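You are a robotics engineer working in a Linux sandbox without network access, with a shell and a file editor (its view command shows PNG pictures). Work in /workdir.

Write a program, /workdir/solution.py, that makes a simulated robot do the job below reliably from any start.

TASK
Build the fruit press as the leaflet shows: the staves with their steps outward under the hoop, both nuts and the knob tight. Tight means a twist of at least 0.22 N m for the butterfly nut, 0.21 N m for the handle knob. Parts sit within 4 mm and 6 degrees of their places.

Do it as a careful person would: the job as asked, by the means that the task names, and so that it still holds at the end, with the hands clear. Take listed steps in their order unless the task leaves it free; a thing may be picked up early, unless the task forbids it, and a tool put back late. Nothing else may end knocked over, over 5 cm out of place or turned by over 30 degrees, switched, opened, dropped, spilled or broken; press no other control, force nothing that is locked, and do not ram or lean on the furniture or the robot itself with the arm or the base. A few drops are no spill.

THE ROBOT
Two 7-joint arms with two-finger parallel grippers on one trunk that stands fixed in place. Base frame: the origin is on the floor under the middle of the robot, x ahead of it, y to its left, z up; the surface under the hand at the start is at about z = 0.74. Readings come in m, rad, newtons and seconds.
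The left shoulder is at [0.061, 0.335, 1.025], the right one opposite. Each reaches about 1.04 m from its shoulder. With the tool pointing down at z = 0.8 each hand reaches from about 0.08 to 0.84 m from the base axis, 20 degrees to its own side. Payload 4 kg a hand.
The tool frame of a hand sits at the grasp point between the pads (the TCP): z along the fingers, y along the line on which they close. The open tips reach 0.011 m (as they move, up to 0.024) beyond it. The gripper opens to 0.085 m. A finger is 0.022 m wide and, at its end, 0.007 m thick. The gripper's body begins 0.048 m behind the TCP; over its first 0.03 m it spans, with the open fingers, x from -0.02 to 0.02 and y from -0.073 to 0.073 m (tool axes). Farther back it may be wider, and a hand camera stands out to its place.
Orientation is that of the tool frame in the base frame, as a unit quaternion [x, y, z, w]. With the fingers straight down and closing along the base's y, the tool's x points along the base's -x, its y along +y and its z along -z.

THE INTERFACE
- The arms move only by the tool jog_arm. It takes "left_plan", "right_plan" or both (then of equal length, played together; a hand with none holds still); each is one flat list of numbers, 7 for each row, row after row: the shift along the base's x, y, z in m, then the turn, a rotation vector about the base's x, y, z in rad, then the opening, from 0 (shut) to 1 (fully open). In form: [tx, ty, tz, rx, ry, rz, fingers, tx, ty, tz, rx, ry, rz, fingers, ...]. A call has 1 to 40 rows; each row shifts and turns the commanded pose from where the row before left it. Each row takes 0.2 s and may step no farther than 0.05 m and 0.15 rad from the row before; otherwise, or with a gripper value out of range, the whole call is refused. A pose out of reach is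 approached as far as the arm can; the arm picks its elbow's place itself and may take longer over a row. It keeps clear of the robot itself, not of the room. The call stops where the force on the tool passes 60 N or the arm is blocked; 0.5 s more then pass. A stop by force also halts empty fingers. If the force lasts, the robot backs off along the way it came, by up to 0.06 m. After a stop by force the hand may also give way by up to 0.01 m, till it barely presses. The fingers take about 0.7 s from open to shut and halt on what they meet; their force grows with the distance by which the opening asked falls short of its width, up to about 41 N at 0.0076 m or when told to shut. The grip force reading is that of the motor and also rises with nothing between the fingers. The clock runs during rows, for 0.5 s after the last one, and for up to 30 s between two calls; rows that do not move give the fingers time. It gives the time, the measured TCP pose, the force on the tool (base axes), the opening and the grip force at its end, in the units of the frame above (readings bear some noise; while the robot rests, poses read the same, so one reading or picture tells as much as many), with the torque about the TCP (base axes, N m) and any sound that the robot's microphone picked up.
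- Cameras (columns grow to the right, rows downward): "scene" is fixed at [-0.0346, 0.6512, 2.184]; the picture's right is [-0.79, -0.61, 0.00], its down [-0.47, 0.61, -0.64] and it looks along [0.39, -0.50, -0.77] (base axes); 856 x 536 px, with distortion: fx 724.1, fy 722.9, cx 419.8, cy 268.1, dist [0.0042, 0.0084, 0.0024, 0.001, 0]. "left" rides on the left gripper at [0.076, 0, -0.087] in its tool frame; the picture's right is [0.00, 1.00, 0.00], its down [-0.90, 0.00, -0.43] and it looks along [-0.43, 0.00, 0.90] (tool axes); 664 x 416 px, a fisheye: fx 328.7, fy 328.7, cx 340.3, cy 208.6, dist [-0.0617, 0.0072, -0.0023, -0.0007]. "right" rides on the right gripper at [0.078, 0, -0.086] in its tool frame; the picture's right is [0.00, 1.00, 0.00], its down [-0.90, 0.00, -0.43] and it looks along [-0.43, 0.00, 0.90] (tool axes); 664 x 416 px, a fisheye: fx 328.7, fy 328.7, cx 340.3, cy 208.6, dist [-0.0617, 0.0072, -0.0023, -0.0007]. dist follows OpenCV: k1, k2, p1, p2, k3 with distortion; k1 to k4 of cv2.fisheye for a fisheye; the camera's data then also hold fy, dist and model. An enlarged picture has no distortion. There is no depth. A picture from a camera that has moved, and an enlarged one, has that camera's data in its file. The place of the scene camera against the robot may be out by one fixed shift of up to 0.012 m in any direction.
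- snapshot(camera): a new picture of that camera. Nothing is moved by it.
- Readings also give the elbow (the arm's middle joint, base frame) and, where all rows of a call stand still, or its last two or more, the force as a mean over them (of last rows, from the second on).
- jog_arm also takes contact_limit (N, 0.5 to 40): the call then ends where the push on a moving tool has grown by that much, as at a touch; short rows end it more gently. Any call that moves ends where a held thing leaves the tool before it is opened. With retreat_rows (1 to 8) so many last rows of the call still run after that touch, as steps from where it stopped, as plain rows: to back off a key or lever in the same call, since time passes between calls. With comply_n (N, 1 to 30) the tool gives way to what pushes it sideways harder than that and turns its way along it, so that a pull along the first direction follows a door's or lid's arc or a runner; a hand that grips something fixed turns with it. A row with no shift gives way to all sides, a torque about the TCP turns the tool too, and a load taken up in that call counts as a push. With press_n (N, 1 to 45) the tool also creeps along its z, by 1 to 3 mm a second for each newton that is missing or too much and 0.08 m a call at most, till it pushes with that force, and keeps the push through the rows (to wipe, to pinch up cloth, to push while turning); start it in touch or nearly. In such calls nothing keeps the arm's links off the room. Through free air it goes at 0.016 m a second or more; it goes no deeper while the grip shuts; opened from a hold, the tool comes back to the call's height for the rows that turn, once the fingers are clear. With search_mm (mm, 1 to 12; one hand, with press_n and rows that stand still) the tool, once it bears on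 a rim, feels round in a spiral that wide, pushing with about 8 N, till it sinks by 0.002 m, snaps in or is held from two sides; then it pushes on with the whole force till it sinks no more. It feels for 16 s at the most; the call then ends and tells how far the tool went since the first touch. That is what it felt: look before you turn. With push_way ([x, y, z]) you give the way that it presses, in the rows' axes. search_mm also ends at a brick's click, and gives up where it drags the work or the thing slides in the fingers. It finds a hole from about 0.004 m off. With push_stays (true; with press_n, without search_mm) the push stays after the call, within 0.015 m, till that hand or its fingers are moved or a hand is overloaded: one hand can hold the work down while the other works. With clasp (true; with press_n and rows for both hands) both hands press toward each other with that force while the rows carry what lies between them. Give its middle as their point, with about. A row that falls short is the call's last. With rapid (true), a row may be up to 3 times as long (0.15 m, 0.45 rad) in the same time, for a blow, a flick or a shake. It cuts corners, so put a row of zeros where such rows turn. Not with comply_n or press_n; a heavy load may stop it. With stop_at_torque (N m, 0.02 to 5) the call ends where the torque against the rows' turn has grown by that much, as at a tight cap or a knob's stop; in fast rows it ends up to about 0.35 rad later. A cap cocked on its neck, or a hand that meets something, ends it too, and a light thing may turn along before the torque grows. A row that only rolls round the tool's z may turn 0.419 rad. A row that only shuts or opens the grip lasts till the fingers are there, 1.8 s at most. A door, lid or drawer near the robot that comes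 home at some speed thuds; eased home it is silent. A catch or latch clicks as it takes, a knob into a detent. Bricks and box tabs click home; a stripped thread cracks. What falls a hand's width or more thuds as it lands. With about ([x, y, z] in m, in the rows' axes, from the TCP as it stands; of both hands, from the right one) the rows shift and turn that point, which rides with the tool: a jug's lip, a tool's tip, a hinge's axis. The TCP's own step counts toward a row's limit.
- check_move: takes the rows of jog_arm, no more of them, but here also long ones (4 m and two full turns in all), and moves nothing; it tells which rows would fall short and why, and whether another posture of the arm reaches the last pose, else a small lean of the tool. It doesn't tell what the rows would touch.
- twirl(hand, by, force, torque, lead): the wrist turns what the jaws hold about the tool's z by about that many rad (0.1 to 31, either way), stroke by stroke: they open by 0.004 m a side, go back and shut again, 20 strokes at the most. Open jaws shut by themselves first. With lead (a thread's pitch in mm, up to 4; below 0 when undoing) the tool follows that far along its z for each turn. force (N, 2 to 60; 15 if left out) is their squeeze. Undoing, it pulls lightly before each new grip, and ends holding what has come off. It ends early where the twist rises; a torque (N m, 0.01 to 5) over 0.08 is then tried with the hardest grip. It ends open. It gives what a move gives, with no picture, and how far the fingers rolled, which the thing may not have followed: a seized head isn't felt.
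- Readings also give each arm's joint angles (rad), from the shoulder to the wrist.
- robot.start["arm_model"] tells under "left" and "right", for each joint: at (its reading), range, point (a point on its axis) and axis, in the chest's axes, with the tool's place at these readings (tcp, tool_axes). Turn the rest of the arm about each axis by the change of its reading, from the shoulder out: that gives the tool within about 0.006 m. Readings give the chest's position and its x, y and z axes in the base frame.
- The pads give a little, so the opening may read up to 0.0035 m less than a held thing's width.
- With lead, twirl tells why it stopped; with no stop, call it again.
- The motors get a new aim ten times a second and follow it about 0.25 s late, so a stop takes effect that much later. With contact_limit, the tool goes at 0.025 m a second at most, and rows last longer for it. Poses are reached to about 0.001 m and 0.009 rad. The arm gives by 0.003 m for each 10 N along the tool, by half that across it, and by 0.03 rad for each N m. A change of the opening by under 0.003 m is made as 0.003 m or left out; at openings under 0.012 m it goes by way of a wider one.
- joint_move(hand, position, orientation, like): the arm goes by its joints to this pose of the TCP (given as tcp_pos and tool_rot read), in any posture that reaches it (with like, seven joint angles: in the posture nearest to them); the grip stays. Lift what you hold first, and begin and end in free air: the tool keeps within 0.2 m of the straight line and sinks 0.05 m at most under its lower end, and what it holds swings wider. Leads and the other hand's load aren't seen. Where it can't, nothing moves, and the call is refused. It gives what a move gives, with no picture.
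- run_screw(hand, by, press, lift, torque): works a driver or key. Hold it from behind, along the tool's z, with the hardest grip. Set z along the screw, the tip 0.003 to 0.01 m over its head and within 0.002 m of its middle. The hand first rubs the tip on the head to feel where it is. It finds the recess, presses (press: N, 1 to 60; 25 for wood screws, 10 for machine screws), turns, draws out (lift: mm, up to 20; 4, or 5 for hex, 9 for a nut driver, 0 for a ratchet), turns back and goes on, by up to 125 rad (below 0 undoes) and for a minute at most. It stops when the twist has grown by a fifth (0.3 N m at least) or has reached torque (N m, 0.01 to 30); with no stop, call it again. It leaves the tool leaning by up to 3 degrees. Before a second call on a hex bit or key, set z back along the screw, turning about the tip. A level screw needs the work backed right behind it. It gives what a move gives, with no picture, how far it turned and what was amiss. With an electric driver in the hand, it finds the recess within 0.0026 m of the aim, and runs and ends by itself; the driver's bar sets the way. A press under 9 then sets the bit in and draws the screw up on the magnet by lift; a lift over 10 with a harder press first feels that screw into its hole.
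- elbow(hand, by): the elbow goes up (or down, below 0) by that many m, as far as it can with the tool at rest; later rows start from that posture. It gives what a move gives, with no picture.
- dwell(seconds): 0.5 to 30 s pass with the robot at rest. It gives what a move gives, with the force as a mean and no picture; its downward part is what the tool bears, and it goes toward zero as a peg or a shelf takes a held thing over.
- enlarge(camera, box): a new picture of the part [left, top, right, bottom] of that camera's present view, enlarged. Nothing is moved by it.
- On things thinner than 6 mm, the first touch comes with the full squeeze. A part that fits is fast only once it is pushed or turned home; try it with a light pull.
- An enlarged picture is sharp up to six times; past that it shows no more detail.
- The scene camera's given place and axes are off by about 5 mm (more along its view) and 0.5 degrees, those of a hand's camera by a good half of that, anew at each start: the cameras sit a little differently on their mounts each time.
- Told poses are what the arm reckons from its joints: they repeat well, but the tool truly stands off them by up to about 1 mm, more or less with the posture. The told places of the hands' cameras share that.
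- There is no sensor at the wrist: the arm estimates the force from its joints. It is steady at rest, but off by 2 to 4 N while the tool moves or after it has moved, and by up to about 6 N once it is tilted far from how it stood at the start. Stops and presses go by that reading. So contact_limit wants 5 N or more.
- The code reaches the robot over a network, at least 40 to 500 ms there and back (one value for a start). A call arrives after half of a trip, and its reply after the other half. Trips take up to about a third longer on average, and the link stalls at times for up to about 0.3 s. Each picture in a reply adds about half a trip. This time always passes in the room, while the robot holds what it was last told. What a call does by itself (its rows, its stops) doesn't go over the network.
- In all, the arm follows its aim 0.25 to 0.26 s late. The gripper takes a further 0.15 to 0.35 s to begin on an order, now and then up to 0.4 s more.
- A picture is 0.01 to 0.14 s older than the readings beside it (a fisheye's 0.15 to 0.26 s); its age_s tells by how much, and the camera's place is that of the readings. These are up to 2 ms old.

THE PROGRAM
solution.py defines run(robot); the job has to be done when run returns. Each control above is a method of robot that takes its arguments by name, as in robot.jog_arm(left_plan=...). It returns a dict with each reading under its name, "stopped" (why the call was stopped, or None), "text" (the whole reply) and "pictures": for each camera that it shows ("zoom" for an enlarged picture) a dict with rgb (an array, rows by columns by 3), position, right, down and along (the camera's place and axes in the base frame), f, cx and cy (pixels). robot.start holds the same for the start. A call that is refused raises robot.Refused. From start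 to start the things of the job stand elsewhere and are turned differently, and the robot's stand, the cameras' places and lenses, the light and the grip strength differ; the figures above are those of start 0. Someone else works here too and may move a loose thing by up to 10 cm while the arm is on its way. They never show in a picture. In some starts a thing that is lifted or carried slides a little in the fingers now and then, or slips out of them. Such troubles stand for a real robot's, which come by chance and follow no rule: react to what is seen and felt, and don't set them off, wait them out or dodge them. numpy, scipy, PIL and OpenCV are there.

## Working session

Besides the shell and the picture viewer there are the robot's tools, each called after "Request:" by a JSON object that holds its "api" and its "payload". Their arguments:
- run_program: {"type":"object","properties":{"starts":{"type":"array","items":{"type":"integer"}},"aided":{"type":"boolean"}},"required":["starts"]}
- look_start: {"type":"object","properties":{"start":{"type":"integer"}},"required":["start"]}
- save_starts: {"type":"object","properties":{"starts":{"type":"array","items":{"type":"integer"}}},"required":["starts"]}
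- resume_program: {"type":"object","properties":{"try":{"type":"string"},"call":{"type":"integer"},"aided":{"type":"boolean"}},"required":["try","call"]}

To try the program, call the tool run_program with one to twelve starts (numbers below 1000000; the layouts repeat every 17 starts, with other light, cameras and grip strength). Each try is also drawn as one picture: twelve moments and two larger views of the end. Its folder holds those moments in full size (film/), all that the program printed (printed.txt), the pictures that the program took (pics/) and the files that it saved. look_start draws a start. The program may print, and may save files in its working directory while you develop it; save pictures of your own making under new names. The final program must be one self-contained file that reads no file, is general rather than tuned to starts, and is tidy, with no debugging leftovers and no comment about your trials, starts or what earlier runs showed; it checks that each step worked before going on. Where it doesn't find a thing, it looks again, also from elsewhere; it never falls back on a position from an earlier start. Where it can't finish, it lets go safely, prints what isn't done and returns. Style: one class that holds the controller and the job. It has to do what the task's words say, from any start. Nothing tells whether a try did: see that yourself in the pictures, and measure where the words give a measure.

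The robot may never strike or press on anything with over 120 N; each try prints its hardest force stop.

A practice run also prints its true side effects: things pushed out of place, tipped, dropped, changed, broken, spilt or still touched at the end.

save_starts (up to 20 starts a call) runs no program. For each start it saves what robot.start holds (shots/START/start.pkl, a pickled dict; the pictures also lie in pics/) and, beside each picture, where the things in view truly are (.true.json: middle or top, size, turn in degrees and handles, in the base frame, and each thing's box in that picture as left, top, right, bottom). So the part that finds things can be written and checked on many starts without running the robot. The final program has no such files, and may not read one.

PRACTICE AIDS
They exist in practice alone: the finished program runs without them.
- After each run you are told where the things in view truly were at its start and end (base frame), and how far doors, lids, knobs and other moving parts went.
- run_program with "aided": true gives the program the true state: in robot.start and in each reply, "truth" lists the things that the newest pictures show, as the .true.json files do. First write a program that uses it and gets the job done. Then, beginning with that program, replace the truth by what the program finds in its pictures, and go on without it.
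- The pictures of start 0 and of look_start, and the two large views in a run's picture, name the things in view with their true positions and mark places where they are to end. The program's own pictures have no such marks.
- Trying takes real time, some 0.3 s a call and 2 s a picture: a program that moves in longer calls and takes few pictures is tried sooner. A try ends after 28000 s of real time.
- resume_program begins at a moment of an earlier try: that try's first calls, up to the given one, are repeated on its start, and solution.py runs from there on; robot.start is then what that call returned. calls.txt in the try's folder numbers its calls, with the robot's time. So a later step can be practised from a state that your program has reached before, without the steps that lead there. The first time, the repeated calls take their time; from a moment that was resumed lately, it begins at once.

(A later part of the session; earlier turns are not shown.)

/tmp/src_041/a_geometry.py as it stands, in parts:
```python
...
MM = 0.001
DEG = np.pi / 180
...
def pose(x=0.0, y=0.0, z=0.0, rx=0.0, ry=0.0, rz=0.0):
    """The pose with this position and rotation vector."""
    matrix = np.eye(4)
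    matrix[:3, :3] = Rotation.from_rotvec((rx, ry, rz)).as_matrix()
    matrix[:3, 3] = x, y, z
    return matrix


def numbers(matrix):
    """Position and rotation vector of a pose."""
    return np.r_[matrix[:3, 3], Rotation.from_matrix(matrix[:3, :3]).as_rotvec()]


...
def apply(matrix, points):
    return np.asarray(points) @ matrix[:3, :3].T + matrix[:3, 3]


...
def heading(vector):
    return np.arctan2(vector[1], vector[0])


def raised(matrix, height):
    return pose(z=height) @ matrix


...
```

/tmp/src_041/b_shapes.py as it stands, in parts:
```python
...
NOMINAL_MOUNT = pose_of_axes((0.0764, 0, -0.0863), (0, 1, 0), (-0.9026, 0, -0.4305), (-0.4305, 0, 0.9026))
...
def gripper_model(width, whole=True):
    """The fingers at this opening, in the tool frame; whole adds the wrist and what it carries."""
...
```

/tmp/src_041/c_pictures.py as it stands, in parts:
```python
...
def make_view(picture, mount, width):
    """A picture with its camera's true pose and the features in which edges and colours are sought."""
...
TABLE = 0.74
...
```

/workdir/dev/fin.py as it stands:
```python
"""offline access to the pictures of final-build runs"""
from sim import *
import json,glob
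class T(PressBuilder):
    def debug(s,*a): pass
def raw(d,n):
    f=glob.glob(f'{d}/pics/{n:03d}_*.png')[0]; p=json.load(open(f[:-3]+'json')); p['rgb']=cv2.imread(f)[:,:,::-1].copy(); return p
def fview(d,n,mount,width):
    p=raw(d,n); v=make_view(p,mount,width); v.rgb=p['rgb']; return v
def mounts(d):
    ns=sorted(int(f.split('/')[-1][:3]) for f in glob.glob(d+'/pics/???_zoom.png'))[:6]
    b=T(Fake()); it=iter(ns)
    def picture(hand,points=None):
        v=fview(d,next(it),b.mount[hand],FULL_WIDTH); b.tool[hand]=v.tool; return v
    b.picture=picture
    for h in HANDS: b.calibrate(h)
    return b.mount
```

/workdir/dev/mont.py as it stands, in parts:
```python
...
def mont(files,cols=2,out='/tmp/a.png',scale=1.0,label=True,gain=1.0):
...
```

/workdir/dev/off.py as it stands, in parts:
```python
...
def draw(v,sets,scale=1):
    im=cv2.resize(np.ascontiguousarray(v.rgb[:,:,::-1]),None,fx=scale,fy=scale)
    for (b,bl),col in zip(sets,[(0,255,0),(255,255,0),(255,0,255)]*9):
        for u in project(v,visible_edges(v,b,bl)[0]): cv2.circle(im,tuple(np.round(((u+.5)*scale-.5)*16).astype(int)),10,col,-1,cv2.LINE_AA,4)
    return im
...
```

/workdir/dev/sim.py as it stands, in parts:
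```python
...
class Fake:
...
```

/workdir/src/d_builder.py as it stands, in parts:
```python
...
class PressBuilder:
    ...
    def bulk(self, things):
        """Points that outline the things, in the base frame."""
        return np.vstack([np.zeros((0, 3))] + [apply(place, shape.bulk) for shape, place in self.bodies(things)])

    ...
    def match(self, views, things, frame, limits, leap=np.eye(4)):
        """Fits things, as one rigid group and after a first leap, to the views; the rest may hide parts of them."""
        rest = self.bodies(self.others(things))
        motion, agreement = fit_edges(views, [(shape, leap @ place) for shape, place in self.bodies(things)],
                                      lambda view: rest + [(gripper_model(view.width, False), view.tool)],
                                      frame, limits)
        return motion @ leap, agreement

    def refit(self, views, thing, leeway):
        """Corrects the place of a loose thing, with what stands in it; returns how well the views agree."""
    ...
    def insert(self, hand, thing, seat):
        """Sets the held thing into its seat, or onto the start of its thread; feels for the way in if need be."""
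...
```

View /tmp/a.png

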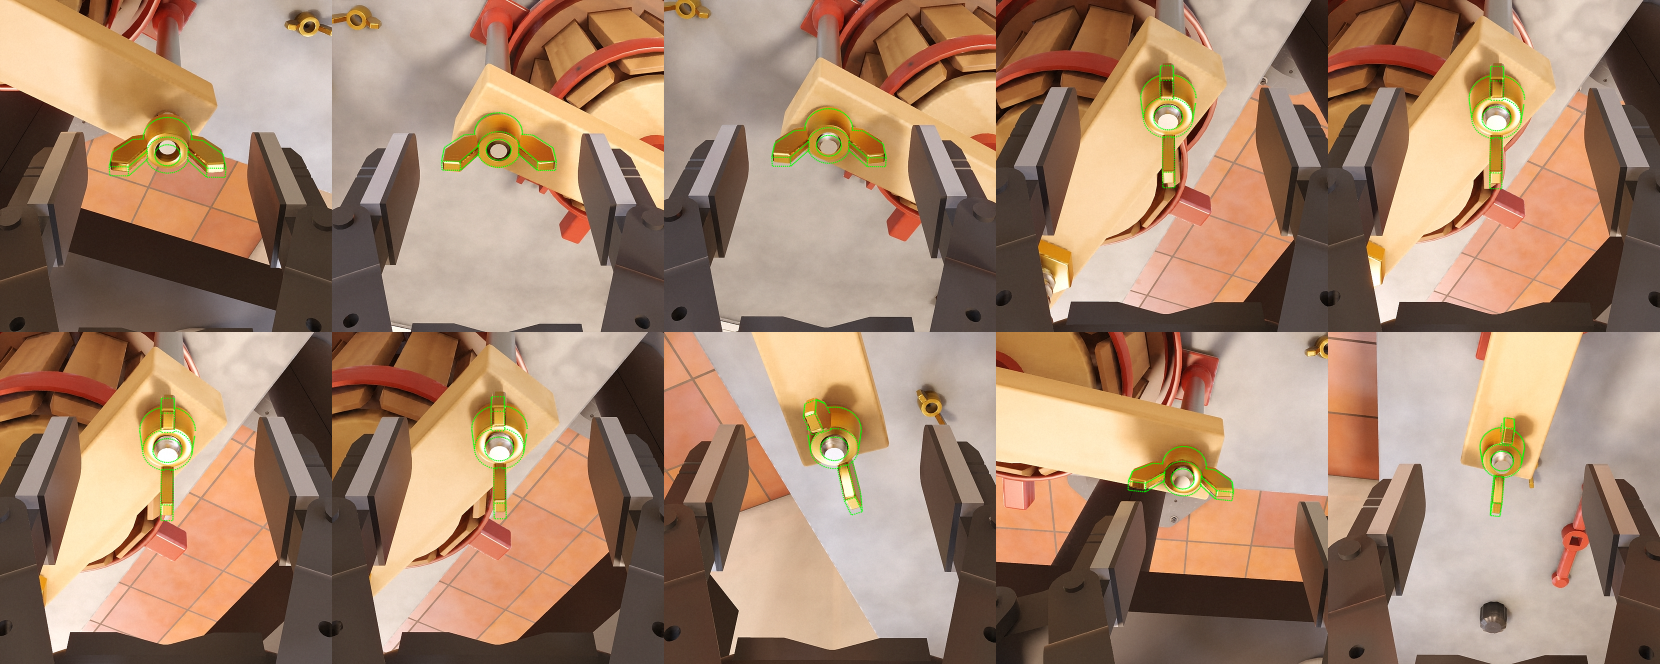

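```bash
cd /workdir; awk '$1>522' runs/041_start84/calls.txt | awk '{printf "%s:%s ", $1, substr($4,1,3)}' | cut -c1-3000; echo; ls runs/041_start84/pics | grep zoom.png | awk -F_ '$1>590' | tr '\n' ' '; ls runs/041_start84/film
```

```text
523:jog 524:enl 525:jog 526:jog 527:jog 528:jog 529:jog 530:sna 531:jog 532:sna 533:jog 534:sna 535:jog 536:jog 537:jog 538:sna 539:jog 540:sna 541:jog 542:sna 543:jog 544:sna 545:enl 546:jog 547:sna 548:enl 549:jog 550:sna 551:enl 552:jog 553:sna 554:enl 555:jog 556:sna 557:enl 558:jog 559:sna 560:enl 561:jog 562:sna 563:enl 564:jog 565:sna 566:enl 567:jog 568:sna 569:enl 570:jog 571:sna 572:enl 573:jog 574:sna 575:enl 576:jog 577:sna 578:enl 579:jog 580:jog 581:jog 582:sna 583:jog 584:sna 585:jog 586:sna 587:jog 588:jog 589:jog 590:sna 591:jog 592:sna 593:jog 594:sna 595:jog 596:sna 597:enl 598:jog 599:sna 600:enl 601:jog 602:sna 603:enl 604:jog 605:sna 606:enl 607:jog 608:sna 609:enl 610:jog 611:sna 612:enl 613:jog 614:sna 615:enl 616:jog 617:sna 618:enl 619:jog 620:sna 621:enl 622:jog 623:jog 624:enl 625:jog 626:jog 627:jog 628:jog 629:jog 630:jog 631:sna 632:jog 633:sna 634:jog 635:sna 636:jog 637:jog 638:jog 639:sna 640:jog 641:sna 642:jog 643:sna 644:jog 645:sna 646:enl 647:jog 648:sna 649:enl 650:jog 651:sna 652:enl 653:jog 654:sna 655:enl 656:jog 657:sna 658:enl 659:jog 660:sna 661:enl 662:jog 663:sna 664:enl 665:jog 666:sna 667:enl 668:jog 669:sna 670:enl 671:jog 672:jog 673:jog 674:sna 675:jog 676:sna 677:jog 678:sna 679:jog 680:jog 681:jog 682:sna 683:jog 684:sna 685:jog 686:sna 687:jog 688:sna 689:enl 690:jog 691:sna 692:enl 693:jog 694:sna 695:enl 696:jog 697:joi 698:joi 699:joi 700:joi 701:joi 702:joi 703:joi 704:joi 705:joi 706:jog 707:jog 708:sna 709:enl 710:jog 711:sna 712:enl 713:jog 714:sna 715:enl 716:jog 717:sna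 718:enl 719:jog 720:sna 721:enl 722:jog 723:sna 724:enl 725:jog 726:jog 727:enl 728:jog 729:jog 730:jog 731:jog 732:jog 733:jog 734:sna 735:jog 736:sna 737:jog 738:sna 739:jog 740:jog 741:jog 742:sna 743:jog 744:sna 745:jog 746:sna 747:jog 748:sna 749:enl 750:jog 751:sna 752:enl 753:jog 754:sna 755:enl 756:jog 757:sna 758:enl 759:jog 760:sna 761:enl 762:jog 763:sna 764:enl 765:jog 766:sna 767:enl 768:jog 769:sna 770:enl 771:jog 772:sna 773:enl 774:jog 775:jog 776:jog 777:sna 778:jog 779:sna 780:jog 781:sna 782:jog 783:jog 784:jog 785:sna 786:jog 787:sna 788:jog 789:sna 790:jog 791:sna 792:enl 793:jog 794:sna 795:enl 796:jog 797:sna 798:enl 799:jog 800:sna 801:enl 802:jog 803:sna 804:enl 805:jog 806:sna 807:enl 808:jog 809:sna 810:enl 811:jog 812:sna 813:enl 814:jog 815:sna 816:enl 817:jog 818:jog 819:enl 820:jog 821:enl 822:jog 823:enl 824:jog 825:jog 826:jog 827:jog 828:jog 829:jog 830:jog 831:jog 832:sna 833:jog 834:sna 835:jog 836:sna 837:jog 838:joi 839:joi 840:joi 841:joi 842:joi 843:joi 844:joi 845:joi 846:joi 847:joi 848:joi 849:jog 850:jog 851:sna 852:jog 853:sna 854:jog 855:sna 856:jog 857:sna 858:enl 859:jog 860:sna 861:enl 862:jog 863:sna 864:enl 865:jog 866:sna 867:enl 868:jog 869:sna 870:enl 871:jog 872:sna 873:enl 874:jog 875:sna 876:enl 877:jog 878:sna 879:enl 880:jog 881:sna 882:enl 883:jog 884:sna 885:enl 886:jog 887:sna 888:enl 889:jog 890:sna 891:enl 892:jog 893:jog 894:jog 895:sna 896:jog 897:sna 

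1000_zoom.png 1003_zoom.png 1005_zoom.png 1007_zoom.png 1031_zoom.png 1034_zoom.png 1037_zoom.png 1040_zoom.png 1043_zoom.png 1046_zoom.png 1050_zoom.png 1053_zoom.png 1056_zoom.png 1075_zoom.png 1078_zoom.png 1081_zoom.png 1084_zoom.png 1087_zoom.png 1090_zoom.png 1093_zoom.png 1096_zoom.png 1099_zoom.png 1102_zoom.png 1104_zoom.png 1107_zoom.png 1139_zoom.png 1142_zoom.png 1145_zoom.png 1148_zoom.png 1151_zoom.png 1154_zoom.png 1157_zoom.png 1160_zoom.png 1163_zoom.png 1167_zoom.png 1170_zoom.png 1173_zoom.png 1199_zoom.png 1202_zoom.png 1205_zoom.png 1208_zoom.png 1211_zoom.png 1214_zoom.png 1217_zoom.png 1240_zoom.png 1243_zoom.png 1246_zoom.png 1249_zoom.png 1252_zoom.png 1255_zoom.png 1258_zoom.png 1261_zoom.png 1264_zoom.png 1283_zoom.png 1286_zoom.png 1289_zoom.png 1303_zoom.png 1306_zoom.png 1309_zoom.png 1312_zoom.png 1315_zoom.png 1318_zoom.png 1321_zoom.png 1323_zoom.png 1325_zoom.png 1357_zoom.png 1360_zoom.png 1363_zoom.png 1366_zoom.png 1369_zoom.png 1372_zoom.png 1376_zoom.png 1379_zoom.png 1382_zoom.png 1385_zoom.png 1388_zoom.png 1391_zoom.png 1410_zoom.png 1413_zoom.png 1416_zoom.png 1419_zoom.png 1422_zoom.png 1425_zoom.png 1428_zoom.png 1431_zoom.png 1434_zoom.png 1437_zoom.png 1439_zoom.png 1441_zoom.png 1466_zoom.png 1469_zoom.png 1472_zoom.png 1475_zoom.png 1478_zoom.png 1481_zoom.png 1486_zoom.png 1489_zoom.png 1492_zoom.png 1495_zoom.png 1498_zoom.png 1501_zoom.png 1520_zoom.png 1523_zoom.png 1526_zoom.png 1529_zoom.png 1533_zoom.png 1536_zoom.png 1539_zoom.png 1570_zoom.png 1573_zoom.png 1576_zoom.png 1579_zoom.png 1582_zoom.png 1585_zoom.png 1588_zoom.png 1591_zoom.png 1594_zoom.png 1613_zoom.png 1617_zoom.png 1620_zoom.png 1623_zoom.png 1626_zoom.png 1629_zoom.png 1632_zoom.png 1635_zoom.png 1638_zoom.png 601_zoom.png 604_zoom.png 608_zoom.png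 611_zoom.png 614_zoom.png 617_zoom.png 620_zoom.png 623_zoom.png 626_zoom.png 629_zoom.png 632_zoom.png 635_zoom.png 655_zoom.png 658_zoom.png 661_zoom.png 664_zoom.png 667_zoom.png 670_zoom.png 673_zoom.png 677_zoom.png 680_zoom.png 683_zoom.png 705_zoom.png 708_zoom.png 711_zoom.png 715_zoom.png 718_zoom.png 721_zoom.png 724_zoom.png 727_zoom.png 730_zoom.png 749_zoom.png 752_zoom.png 756_zoom.png 770_zoom.png 773_zoom.png 776_zoom.png 779_zoom.png 782_zoom.png 785_zoom.png 788_zoom.png 811_zoom.png 814_zoom.png 817_zoom.png 820_zoom.png 823_zoom.png 826_zoom.png 829_zoom.png 832_zoom.png 835_zoom.png 855_zoom.png 858_zoom.png 861_zoom.png 864_zoom.png 867_zoom.png 870_zoom.png 873_zoom.png 876_zoom.png 879_zoom.png 882_zoom.png 884_zoom.png 886_zoom.png 922_zoom.png 925_zoom.png 928_zoom.png 931_zoom.png 934_zoom.png 937_zoom.png 940_zoom.png 944_zoom.png 947_zoom.png 950_zoom.png 953_zoom.png 956_zoom.png 975_zoom.png 978_zoom.png 981_zoom.png 984_zoom.png 987_zoom.png 990_zoom.png 993_zoom.png 997_zoom.png 00_0s.png
01_96s.png
02_157s.png
03_320s.png
04_506s.png
05_930s.png
06_1159s.png
07_1611s.png
08_1981s.png
09_2717s.png
10_3181s.png
11_3586s.png
```

```bash
cd /workdir/dev; cat > /tmp/v84.py <<'E'
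import sys; sys.path.insert(0,'/workdir/dev')
from fin import *
d='/workdir/runs/041_start84'
ns=[829,832,835,882,884,886,1003,1005,1007,1102,1104,1107,1321,1323,1325,1437,1439,1441]
ims=[]
for n in ns:
    p=raw(d,n); v=make_view(p,NOMINAL_MOUNT,0.05)
    print(n,np.round(v.tool[:3,3]*1000),np.round(v.tool[:3,2],2),np.round(v.tool[:3,1],2),round(p['f']))
    ims.append(p['rgb'][:,:,::-1])
mont(ims,6,scale=.42)
E
python3 /tmp/v84.py
```

```text
829 [ 308. -623.  991.] [ 0.  0. -1.] [-0.74  0.67  0.  ] 1315
832 [ 373. -623.  991.] [-0.  0. -1.] [-0.68 -0.73  0.  ] 1315
835 [ 372. -554.  989.] [ 0.  0. -1.] [ 0.74 -0.67  0.  ] 1316
882 [ 347. -305.  989.] [-0.18 -0.09 -0.98] [ 0.34 -0.94  0.03] 1637
884 [ 350. -303.  872.] [-0.2  -0.12 -0.97] [ 0.34 -0.94  0.05] 1828
886 [ 349. -304.  807.] [-0.2  -0.1  -0.97] [ 0.33 -0.94  0.03] 1930
1003 [ 338. -311.  992.] [ 0.28 -0.04 -0.96] [-0.84  0.47 -0.26] 1695
1005 [ 338. -311.  870.] [ 0.27 -0.03 -0.96] [-0.84  0.48 -0.25] 1874
1007 [ 339. -311.  807.] [ 0.27 -0.03 -0.96] [-0.84  0.48 -0.25] 1913
1102 [ 342. -305.  992.] [ 0.09 -0.28 -0.95] [-0.85  0.47 -0.22] 1872
1104 [ 342. -304.  872.] [ 0.07 -0.31 -0.95] [-0.85  0.48 -0.22] 1908
1107 [ 341. -304.  806.] [ 0.11 -0.34 -0.93] [-0.84  0.47 -0.27] 1886
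1321 [ 366. -282.  992.] [-0.21 -0.25 -0.95] [-0.96 -0.11  0.24] 1860
1323 [ 364. -284.  871.] [-0.21 -0.24 -0.95] [-0.96 -0.12  0.24] 1898
1325 [ 365. -284.  806.] [-0.19 -0.23 -0.95] [-0.97 -0.11  0.22] 1888
1437 [ 362. -307.  988.] [-0.23  0.4  -0.89] [-0.87 -0.49  0.01] 1436
1439 [ 363. -309.  871.] [-0.23  0.4  -0.89] [-0.87 -0.49  0.  ] 1774
1441 [ 363. -311.  805.] [-0.24  0.41 -0.88] [-0.87 -0.49  0.01] 1935
```

View /tmp/a.png

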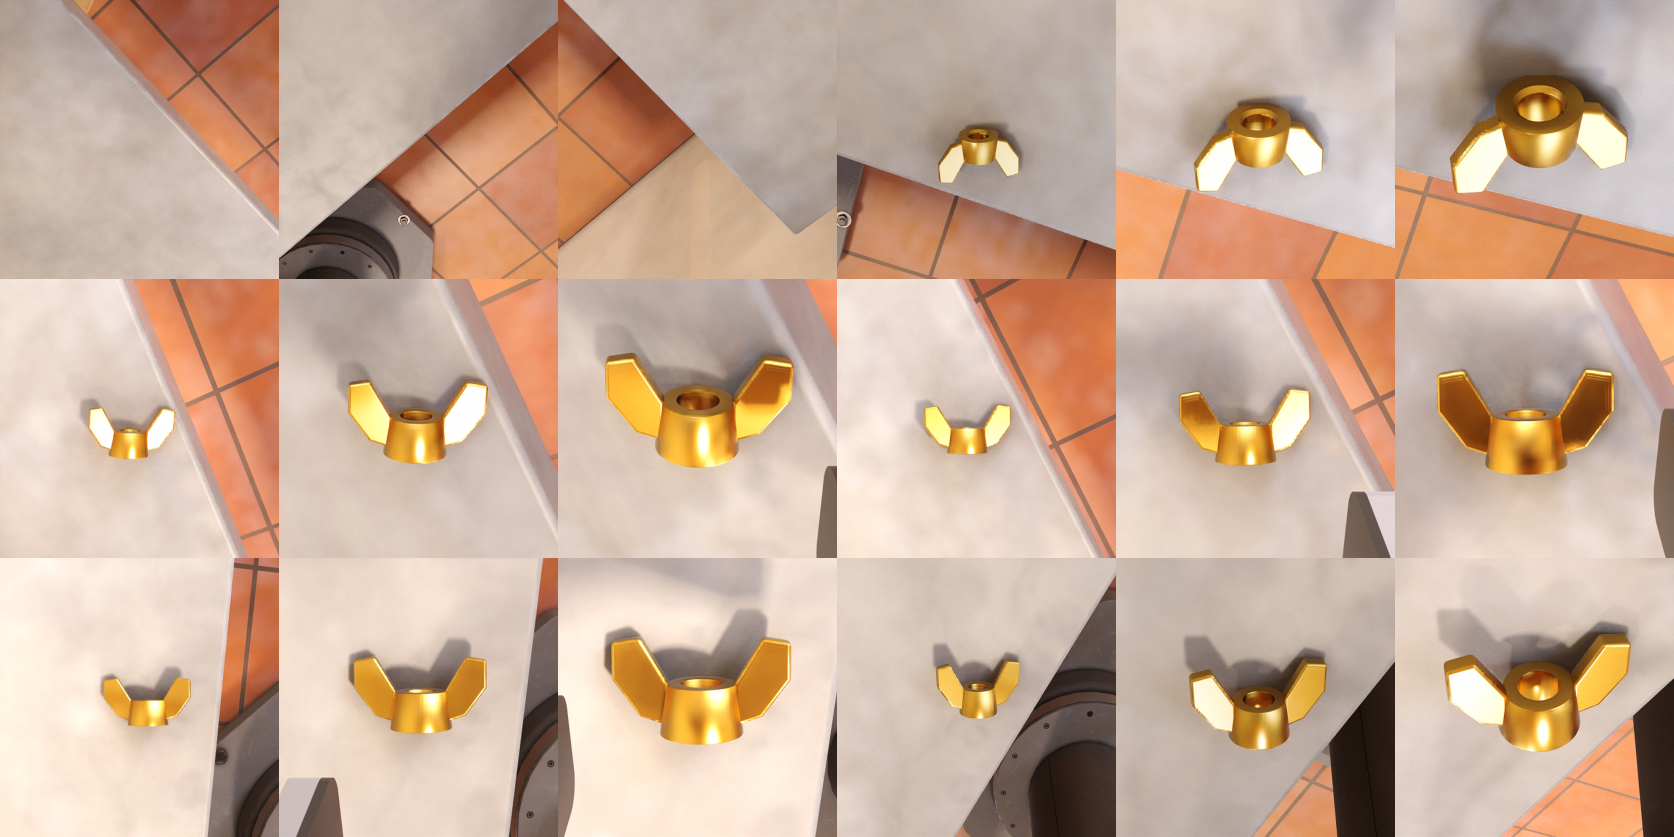

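```bash
cd /workdir; cat dev/drop.py; ls -d runs/03[1-9]_*; for d in runs/03[1-9]_* runs/040_*; do if grep -q "ANYHOW nut" $d/log.txt 2>/dev/null; then echo "== $d"; grep -E "ANYHOW nut|SETBACK.*nut|FIT nut|DROP" $d/log.txt | cut -c1-170; fi; done
```

```text
def MAIN(b):
    """drops chosen parts on purpose during the carry; builds only part of the press"""
    rnd = np.random.default_rng(int(abs(b.reading["left_joint angles"][0] * 1e3 + b.robot.start["pictures"]["left"]["rgb"].sum()) % 1e6))
    b.tighten = lambda hand, thing: None
    orig = b.insert; count = {}
    def insert(hand, thing, seat):
        count[thing.kind] = count.get(thing.kind, 0) + 1
        if count[thing.kind] in DROPS[thing.kind]:
            basin = b.things["basin"]; goal = raised(basin.place @ seat, ENTRY[thing.kind] + 0.03) @ inv(thing.place)
            here = b.tool[hand]; h = b.cruise_height(hand, here); u = rnd.random()
            if u < 0.4 or thing.kind == 'beam': b.go(hand, drawn_in(hand, raised(here, rnd.uniform(0.0, 0.1))))
            else:
                up = ascent(hand, here, h)[-1]; f = rnd.uniform(0.1, 0.85)
                b.go(hand, up, drawn_in(hand, pose(*f * (goal - up)[:2, 3]) @ up))
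            _log("DROP", thing.name, round(u, 2), np.round(b.where(thing)[:3, 3], 3))
            b.set_width(hand, thing.grasp.width + 0.004); b.set_width(hand, 0); b.check_hold(hand)
        orig(hand, thing, seat)
    b.insert = insert
    b.run()
DROPS = {"stave": (2, 9), "hoop": (1,), "beam": (1,), "nut": (1,), "handle": (1,), "knob": (1,)}
runs/031_start12
runs/031_start14
runs/031_start16
runs/031_start2
runs/031_start5
runs/031_start7
runs/032_start12
runs/033_start12
runs/034_start12
runs/035_start12
runs/036_start51
runs/036_start52
runs/036_start53
runs/036_start54
runs/036_start55
runs/036_start56
runs/036_start57
runs/036_start58
runs/036_start59
runs/036_start60
runs/036_start61
runs/036_start62
runs/038_start53
runs/039_start53
== runs/031_start14
DROP stave 9 0.73 [0.413 0.002 0.933]
DROP stave 6 0.31 [0.46  0.124 0.796]
DROP hoop 0.25 [0.714 0.006 0.841]
DROP beam 0.72 [ 0.718 -0.305  0.76 ]
    FIT nut 1 right 0.21
DROP nut 1 0.61 [ 0.561 -0.155  0.968]
    SETBACK the nut 1 left the fingers
    ANYHOW nut 1 [ 0.561 -0.154  0.75 ] [0.68 0.68 0.52 0.5  0.5 ] [ 0.561 -0.154  0.743  0.034  0.012  3.078]
    SETBACK the nut 2 is not where it was
    ANYHOW nut 2 [ 0.448 -0.274  0.75 ] [0.66 0.64 0.6  0.34 0.32] [ 0.449 -0.276  0.742 -0.     0.     2.708]
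    FIT nut 2 right 0.66
    FIT nut 1 right 0.2
DROP handle 0.95 [ 0.466 -0.168  0.968]
DROP knob 0.86 [ 0.416 -0.298  0.966]
== runs/031_start16
DROP stave 5 0.32 [0.669 0.253 0.86 ]
DROP stave 4 0.03 [0.667 0.218 0.859]
DROP hoop 0.97 [0.437 0.174 0.934]
DROP beam 0.22 [ 0.729 -0.365  0.853]
    FIT nut 1 right 1.23
DROP nut 1 0.22 [ 0.701 -0.046  0.834]
    SETBACK the nut 1 left the fingers
    ANYHOW nut 1 [ 0.703 -0.044  0.75 ] [0.62 0.62 0.59 0.56 0.46] [ 0.703 -0.046  0.742 -0.     0.     2.396]
    FIT nut 1 right 1.11
    FIT nut 2 right 0.03
DROP handle 0.82 [ 0.472 -0.167  0.967]
DROP knob 0.07 [ 0.451 -0.448  0.843]
== runs/031_start5
DROP stave 10 0.7 [0.562 0.331 0.934]
DROP stave 8 0.99 [0.57  0.219 0.932]
DROP hoop 0.65 [0.463 0.237 0.934]
DROP beam 0.69 [ 0.694 -0.204  0.814]
    FIT nut 2 right 0.18
DROP nut 2 0.86 [ 0.412 -0.081  0.966]
    SETBACK the nut 2 left the fingers
    ANYHOW nut 2 [ 0.335 -0.564  0.786] [] False
    ANYHOW nut 2 [ 0.409 -0.322  0.75 ] [0.] [ 0.409 -0.322  0.74   0.     0.     0.91 ]
    ANYHOW nut 2 [ 0.412 -0.081  0.976] [0.15] [ 0.41  -0.081  0.968 -0.016  0.008  0.89 ]
    ANYHOW nut 2 [ 0.403 -0.08   0.981] [0.14] [ 0.417 -0.08   0.96  -0.059  0.053  0.915]
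    ANYHOW nut 2 [ 0.409 -0.322  0.75 ] [0.] [ 0.409 -0.322  0.74   0.     0.     0.91 ]
    FIT nut 1 right 0.03
    SETBACK no nut was found
    ANYHOW nut 2 [ 0.347 -0.593  0.793] [] False
    ANYHOW nut 2 [ 0.409 -0.322  0.75 ] [0.] [ 0.409 -0.322  0.74   0.     0.     0.91 ]
    ANYHOW nut 2 [ 0.413 -0.081  0.976] [0.12] [ 0.41  -0.081  0.968  0.028  0.005  0.911]
    ANYHOW nut 2 [ 0.406 -0.08   0.98 ] [0.12] [ 0.414 -0.082  0.964  0.021  0.05   0.897]
    ANYHOW nut 2 [ 0.409 -0.322  0.75 ] [0.] [ 0.409 -0.322  0.74   0.     0.     0.91 ]
    SETBACK no nut was found
    ANYHOW nut 2 [0.47  0.002 0.754] [] False
    ANYHOW nut 2 [ 0.478 -0.005  0.793] [0.5  0.5  0.5  0.48 0.48] [ 0.475 -0.001  0.768  0.38   0.241 -2.233]
    ANYHOW nut 2 [ 0.409 -0.322  0.75 ] [0.] [ 0.409 -0.322  0.74   0.     0.     0.91 ]
    ANYHOW nut 2 [ 0.402 -0.081  0.98 ] [0.14] [ 0.418 -0.081  0.961 -0.016  0.027  0.921]
    ANYHOW nut 2 [ 0.409 -0.322  0.75 ] [0.] [ 0.409 -0.322  0.74   0.     0.     0.91 ]
    SETBACK no nut was found
    ANYHOW nut 2 [ 0.339 -0.59   0.788] [] False
    ANYHOW nut 2 [ 0.409 -0.322  0.75 ] [0.] [ 0.409 -0.322  0.74   0.     0.     0.91 ]
    ANYHOW nut 2 [ 0.412 -0.081  0.976] [0.14] [ 0.41  -0.081  0.968 -0.013  0.005  0.886]
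    ANYHOW nut 2 [ 0.407 -0.078  0.976] [0.2] [ 0.411 -0.081  0.968 -0.022 -0.016  0.908]
    ANYHOW nut 2 [ 0.409 -0.322  0.75 ] [0.] [ 0.409 -0.322  0.74   0.     0.     0.91 ]
    SETBACK no nut was found
    ANYHOW nut 2 [0.467 0.006 0.754] [] False
    ANYHOW nut 2 [ 0.345 -0.592  0.789] [] False
    ANYHOW nut 2 [ 0.409 -0.322  0.75 ] [0.] [ 0.409 -0.322  0.74   0.     0.     0.91 ]
    ANYHOW nut 2 [ 0.402 -0.08   0.98 ] [0.12] [ 0.418 -0.081  0.963 -0.041  0.051  0.877]
    ANYHOW nut 2 [ 0.409 -0.322  0.75 ] [0.] [ 0.409 -0.322  0.74   0.     0.     0.91 ]
    SETBACK no nut was found
    ANYHOW nut 2 [ 0.328 -0.584  0.789] [] False
    ANYHOW nut 2 [ 0.409 -0.322  0.75 ] [0.] [ 0.409 -0.322  0.74   0.     0.     0.91 ]
    ANYHOW nut 2 [ 0.412 -0.081  0.976] [0.12] [ 0.41  -0.08   0.968 -0.018 -0.025  0.895]
    ANYHOW nut 2 [ 0.408 -0.079  0.977] [0.18] [ 0.41  -0.087  0.961  0.007 -0.043  0.889]
    ANYHOW nut 2 [ 0.409 -0.322  0.75 ] [0.] [ 0.409 -0.322  0.74   0.     0.     0.91 ]
    SETBACK no nut was found
    ANYHOW nut 2 [ 0.478 -0.009  0.775] [0.48 0.47 0.45 0.43 0.42] [ 0.467 -0.007  0.761 -1.658 -0.447 -1.244]
    ANYHOW nut 2 [ 0.327 -0.598  0.801] [] False
    ANYHOW nut 2 [ 0.409 -0.322  0.75 ] [0.] [ 0.409 -0.322  0.74   0.     0.     0.91 ]
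    ANYHOW nut 2 [ 0.408 -0.078  0.977] [0.14] [ 0.408 -0.079  0.97   0.025 -0.008  0.907]
    ANYHOW nut 2 [ 0.409 -0.322  0.75 ] [0.] [ 0.409 -0.322  0.74   0.     0.     0.91 ]
    SETBACK no nut was found
    ANYHOW nut 2 [ 0.332 -0.589  0.788] [] False
    ANYHOW nut 2 [ 0.409 -0.322  0.75 ] [0.] [ 0.409 -0.322  0.74   0.     0.     0.91 ]
    ANYHOW nut 2 [ 0.412 -0.081  0.976] [0.14] [ 0.41  -0.081  0.968 -0.001 -0.03   0.887]
    ANYHOW nut 2 [ 0.407 -0.078  0.976] [0.12] [ 0.416 -0.087  0.963 -0.046  0.016  0.929]
    ANYHOW nut 2 [ 0.409 -0.322  0.75 ] [0.] [ 0.409 -0.322  0.74   0.     0.     0.91 ]
    SETBACK no nut was found
== runs/031_start7
DROP stave 3 0.19 [0.626 0.24  0.849]
DROP stave 7 0.1 [0.702 0.185 0.854]
DROP hoop 0.68 [0.504 0.175 0.933]
DROP beam 0.16 [ 0.751 -0.34   0.817]
    FIT nut 1 right 0.27
DROP nut 1 0.18 [ 0.564 -0.324  0.816]
    SETBACK the nut 1 left the fingers
    ANYHOW nut 1 [ 0.556 -0.347  0.744] [0.66 0.66 0.52 0.5  0.24] [ 0.561 -0.338  0.746 -0.319 -1.977  1.626]
    FIT nut 2 right 0.03
    SETBACK the nut 2 is not where it was
    ANYHOW nut 2 [ 0.422 -0.07   0.75 ] [0.64 0.64 0.62 0.28 0.27] [ 0.422 -0.069  0.738  0.    -0.    -1.27 ]
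    FIT nut 2 left 0.43
    SETBACK no way was found to move the nut 1
    SETBACK no way was found to move the nut 1
    SETBACK no way was found to move the nut 1
    SETBACK no way was found to move the nut 1
    SETBACK no way was found to move the nut 1
    SETBACK no way was found to move the nut 1
    SETBACK no way was found to move the nut 1
    SETBACK no way was found to move the nut 1
== runs/036_start60
    FIT nut 2 right 0.17
    FIT nut 1 left 0.03
    SETBACK the nut 1 is not where it was
    ANYHOW nut 1 [ 0.425 -0.144  0.75 ] [0.65 0.65 0.62 0.62 0.62] [ 0.425 -0.144  0.74  -0.     0.     0.576]
    FIT nut 1 right 0.29
== runs/040_start56
    FIT nut 2 right 0.18
    SETBACK the nut 2 is not where it was
    ANYHOW nut 2 [ 0.389 -0.395  0.751] [0.68 0.58 0.57 0.31 0.27] [ 0.388 -0.395  0.741 -0.     0.     0.725]
    FIT nut 2 right 0.16
    FIT nut 1 left 0.29
```

```bash
cd /workdir/dev; cat > /tmp/p84.py <<'E'
import sys,os; sys.path.insert(0,'/workdir/dev'); os.chdir('/workdir/dev')
from fin import *
d='/workdir/runs/041_start84'; M=mounts(d)
b=T(Fake()); th=b.things['nut 1']; rng=np.random.default_rng(0); ims=[]
for ns in ((876,879,882,884,886),(997,1000,1003,1005,1007),(1315,1318,1321,1323,1325),(1431,1434,1437,1439,1441)):
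    vs=[fview(d,n,M['right'],.055) for n in ns[2:]]
    tool=vs[-1].tool; c=tool[:3,3].copy(); c[2]=TABLE+.007
    c[:2]=(tool[:3,3]+tool[:3,2]*.02)[:2]
    res=[]
    for yaw in (0,np.pi):
      for rx in (90,100,120):
        for rz in (-15,0,15):
            th.place=pose(*c,rz=heading(tool[:3,1])+yaw)@pose(rx=rx*DEG)@pose(rz=rz*DEG)@pose(z=-.015)
            b.refit(vs[:2],th,.008); b.refit(vs,th,.008); res.append((b.refit(vs,th,.003),th.place))
    ag,th.place=max(res,key=lambda r:r[0])
    print(ns[-1],round(ag,2),'axis',np.round(th.place[:3,2],2),'wing',np.round(th.place[:3,0],2),'tips z',np.round((apply(th.place,np.array([[18.8,0,12],[18.8,0,20],[-18.8,0,12],[-18.8,0,20],[0,0,16]])*MM)[:,2]-TABLE)*1000,1),'low',round((b.bulk([th])[:,2].min()-TABLE)*1000,1),'tool z',round(tool[2,3]-.035-TABLE,4), 'tips',np.round((apply(raised(tool,-.035),gripper_model(.037).bulk)[:,2].min()-TABLE)*1000,1))
    ims+= [draw(v,[([(th.shape,th.place)],[])]) for v in vs[1:]]
mont(ims,4,scale=.55)
E
python3 /tmp/p84.py
```

```text
886 0.96 axis [-0.93 -0.34 -0.12] wing [ 0.36 -0.91 -0.21] tips z [ 3.3  2.3 11.4 10.4  6.9] low 0.0 tool z 0.0321 tips 7.3
1007 0.93 axis [-0.45 -0.88 -0.15] wing [ 0.85 -0.48  0.22] tips z [17.3 16.1  9.   7.8 12.6] low 6.0 tool z 0.0317 tips 2.6
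1325 0.77 axis [ 0.08 -0.99 -0.14] wing [ 0.97  0.11 -0.2 ] tips z [ 9.   7.9 16.4 15.2 12.1] low 5.5 tool z 0.0312 tips 2.6
1441 0.84 axis [ 0.49 -0.86 -0.14] wing [0.86 0.45 0.22] tips z [11.3 10.3  3.2  2.1  6.7] low 0.0 tool z 0.0297 tips 5.5
```

View /tmp/a.png

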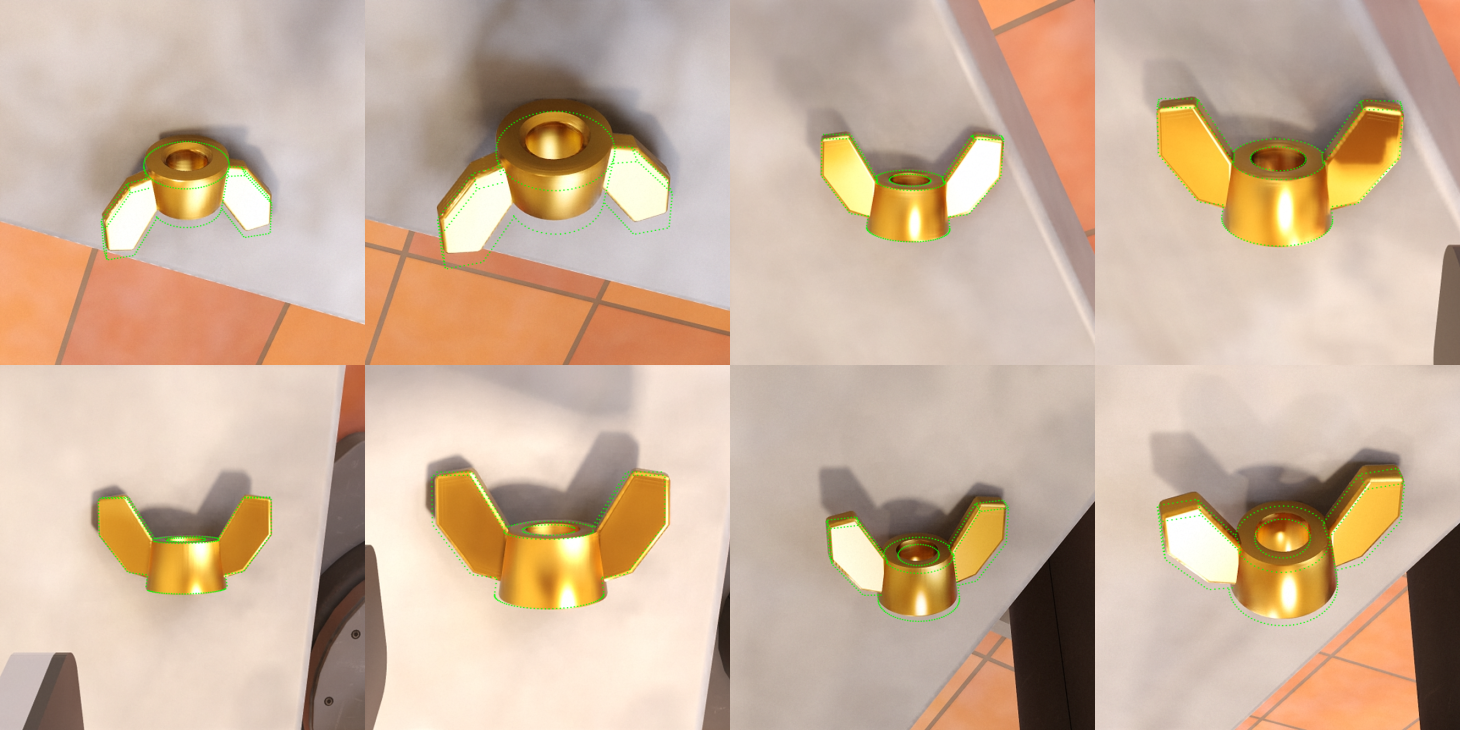

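```bash
cd /workdir/dev; sed -e "s/M\['right'\]/M['left']/" /tmp/p84.py > /tmp/p84l.py; python3 /tmp/p84l.py; python3 - <<'E'
import sys; sys.path.insert(0,'/workdir/dev')
from fin import *
d='/workdir/runs/041_start84'; M=mounts(d)
for h in M: print(h,numbers(inv(NOMINAL_MOUNT)@M[h])*1000)
print({k:v for k,v in raw(d,886).items() if k!='rgb'})
E
sed -n '818,826p' ../runs/041_start84/calls.txt
```

```text
886 0.52 axis [-0.94 -0.34 -0.09] wing [ 0.35 -0.91 -0.23] tips z [ 3.3  2.6 12.  11.3  7.3] low 0.0 tool z 0.0321 tips 7.3
1007 0.94 axis [-0.44 -0.88 -0.15] wing [ 0.86 -0.46  0.19] tips z [10.8  9.6  3.6  2.4  6.6] low 0.0 tool z 0.0317 tips 2.6
1325 0.83 axis [ 0.09 -0.99 -0.15] wing [ 0.98  0.11 -0.16] tips z [ 4.2  3.  10.2  9.   6.6] low 0.0 tool z 0.0312 tips 2.6
1441 0.86 axis [ 0.48 -0.87 -0.13] wing [0.87 0.45 0.22] tips z [11.5 10.5  3.2  2.2  6.8] low 0.0 tool z 0.0297 tips 5.5
left [ 0.89 -0.68 -1.68 -1.26 -2.02 -1.04]
right [ 0.49  1.02 -8.27 -1.06 -3.89 -0.86]
{'position': [0.4366, -0.2712, 0.8741], 'right': [0.3332, -0.9424, 0.0277], 'down': [-0.7443, -0.2448, 0.6213], 'along': [-0.5788, -0.2276, -0.783], 'f': 1930.2, 'cx': 358.5, 'cy': 403.4, 'age_s': 0.192}
818 1964.8 s jog_arm
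819 1965.2 s enlarge
820 1967.9 s jog_arm
821 1968.3 s enlarge
822 1970.8 s jog_arm
823 1971.2 s enlarge
824 1974.1 s jog_arm
825 1976.0 s jog_arm
826 1978.7 s jog_arm
```

```bash
cd /workdir/dev; cat > /tmp/p84.py <<'E'
import sys,os; sys.path.insert(0,'/workdir/dev'); os.chdir('/workdir/dev')
from fin import *
d='/workdir/runs/041_start84'; M=mounts(d)
b=T(Fake()); th=b.things['nut 1']; rng=np.random.default_rng(0); ims=[]
for hand,ns in (('right',(882,884,886)),('left',(1003,1005,1007)),('left',(1321,1323,1325)),('right',(1437,1439,1441))):
    vs=[fview(d,n,M[hand],.055) for n in ns]
    tool=vs[-1].tool; c=tool[:3,3].copy(); c[2]=TABLE+.007
    c[:2]=(tool[:3,3]+tool[:3,2]*.02)[:2]
    res=[]
    for yaw in (0,np.pi):
      for rx in (90,100,120):
        for rz in (-15,0,15):
            th.place=pose(*c,rz=heading(tool[:3,1])+yaw)@pose(rx=rx*DEG)@pose(rz=rz*DEG)@pose(z=-.015)
            b.refit(vs[:2],th,.008); b.refit(vs,th,.008); res.append((b.refit(vs,th,.003),th.place))
    ag,th.place=max(res,key=lambda r:r[0])
    for _ in range(2):
        m,ag=b.match(vs,[th],th.place,(.008,)*3+(.2,)*3); th.place=m@th.place
    print(ns[-1],round(ag,2),np.round(th.place[:3,3]*1000,1),'low',round((b.bulk([th])[:,2].min()-TABLE)*1000,1))
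E
python3 /tmp/p84.py; python3 - <<'E'
import sys; sys.path.insert(0,'/workdir/dev')
from fin import *
for s in range(73,85):
    M=mounts(f'/workdir/runs/041_start{s}'); print(s,*[np.round(numbers(inv(NOMINAL_MOUNT)@M[h])*1000,1) for h in M])
E
```

```text
886 0.93 [ 355.2 -302.4  744.8] low -4.0
1007 0.91 [ 351.8 -298.2  748.7] low -0.3
1325 0.82 [ 359.5 -273.9  747.6] low -1.3
1441 0.84 [ 349.2 -284.9  747.5] low -1.4
73 [ 0.1  4.   1.7 -2.   1.1  0.1] [ 2.   0.5  1.6 -0.2 -1.3  0.3]
74 [-0.4 -4.6 -0.5 -1.6 -2.4 -1.7] [-0.3  0.4 -4.4 -0.4 -0.6 -0.1]
75 [-1.9  0.2 -3.9 -1.2  0.1  0.6] [-2.9  2.9  3.3 -0.4 -2.8 -0.8]
76 [-0.3 -0.3 -3.1 -1.2  1.   0.4] [ 0.7  3.   0.9  0.  -0.8  2.8]
77 [ 2.2  0.8 -0.2  0.4  0.6 -0.7] [-1.3  0.3 -1.4 -1.8 -4.6  1.7]
78 [ 2.6  1.8  3.5 -0.1  1.7  3.3] [ 3.1 -0.9  2.8 -1.3  1.7  4.2]
79 [ 1.3  0.8 -1.2  0.1 -0.4  0.1] [-0.4 -1.1  1.  -0.4 -3.9 -1.9]
80 [-2.2 -0.  -0.4 -2.4 -0.1  0.3] [-0.   0.6 -0.5 -1.8  1.  -1.6]
81 [-3.8 -2.5 -1.4  0.5  3.5  3.7] [ 1.7 -1.2  1.2  0.7 -1.5  1.9]
82 [ 3.4  0.2 -4.9  0.2  4.6  1.6] [-0.4 -1.7  1.3 -2.2 -2.8  0.9]
83 [ 2.   2.9 -4.3 -1.6 -0.8  0.8] [-0.9  0.5  1.4  0.2 -1.1 -0.4]
84 [ 0.9 -0.7 -1.7 -1.3 -2.  -1. ] [ 0.5  1.  -8.3 -1.1 -3.9 -0.9]
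```

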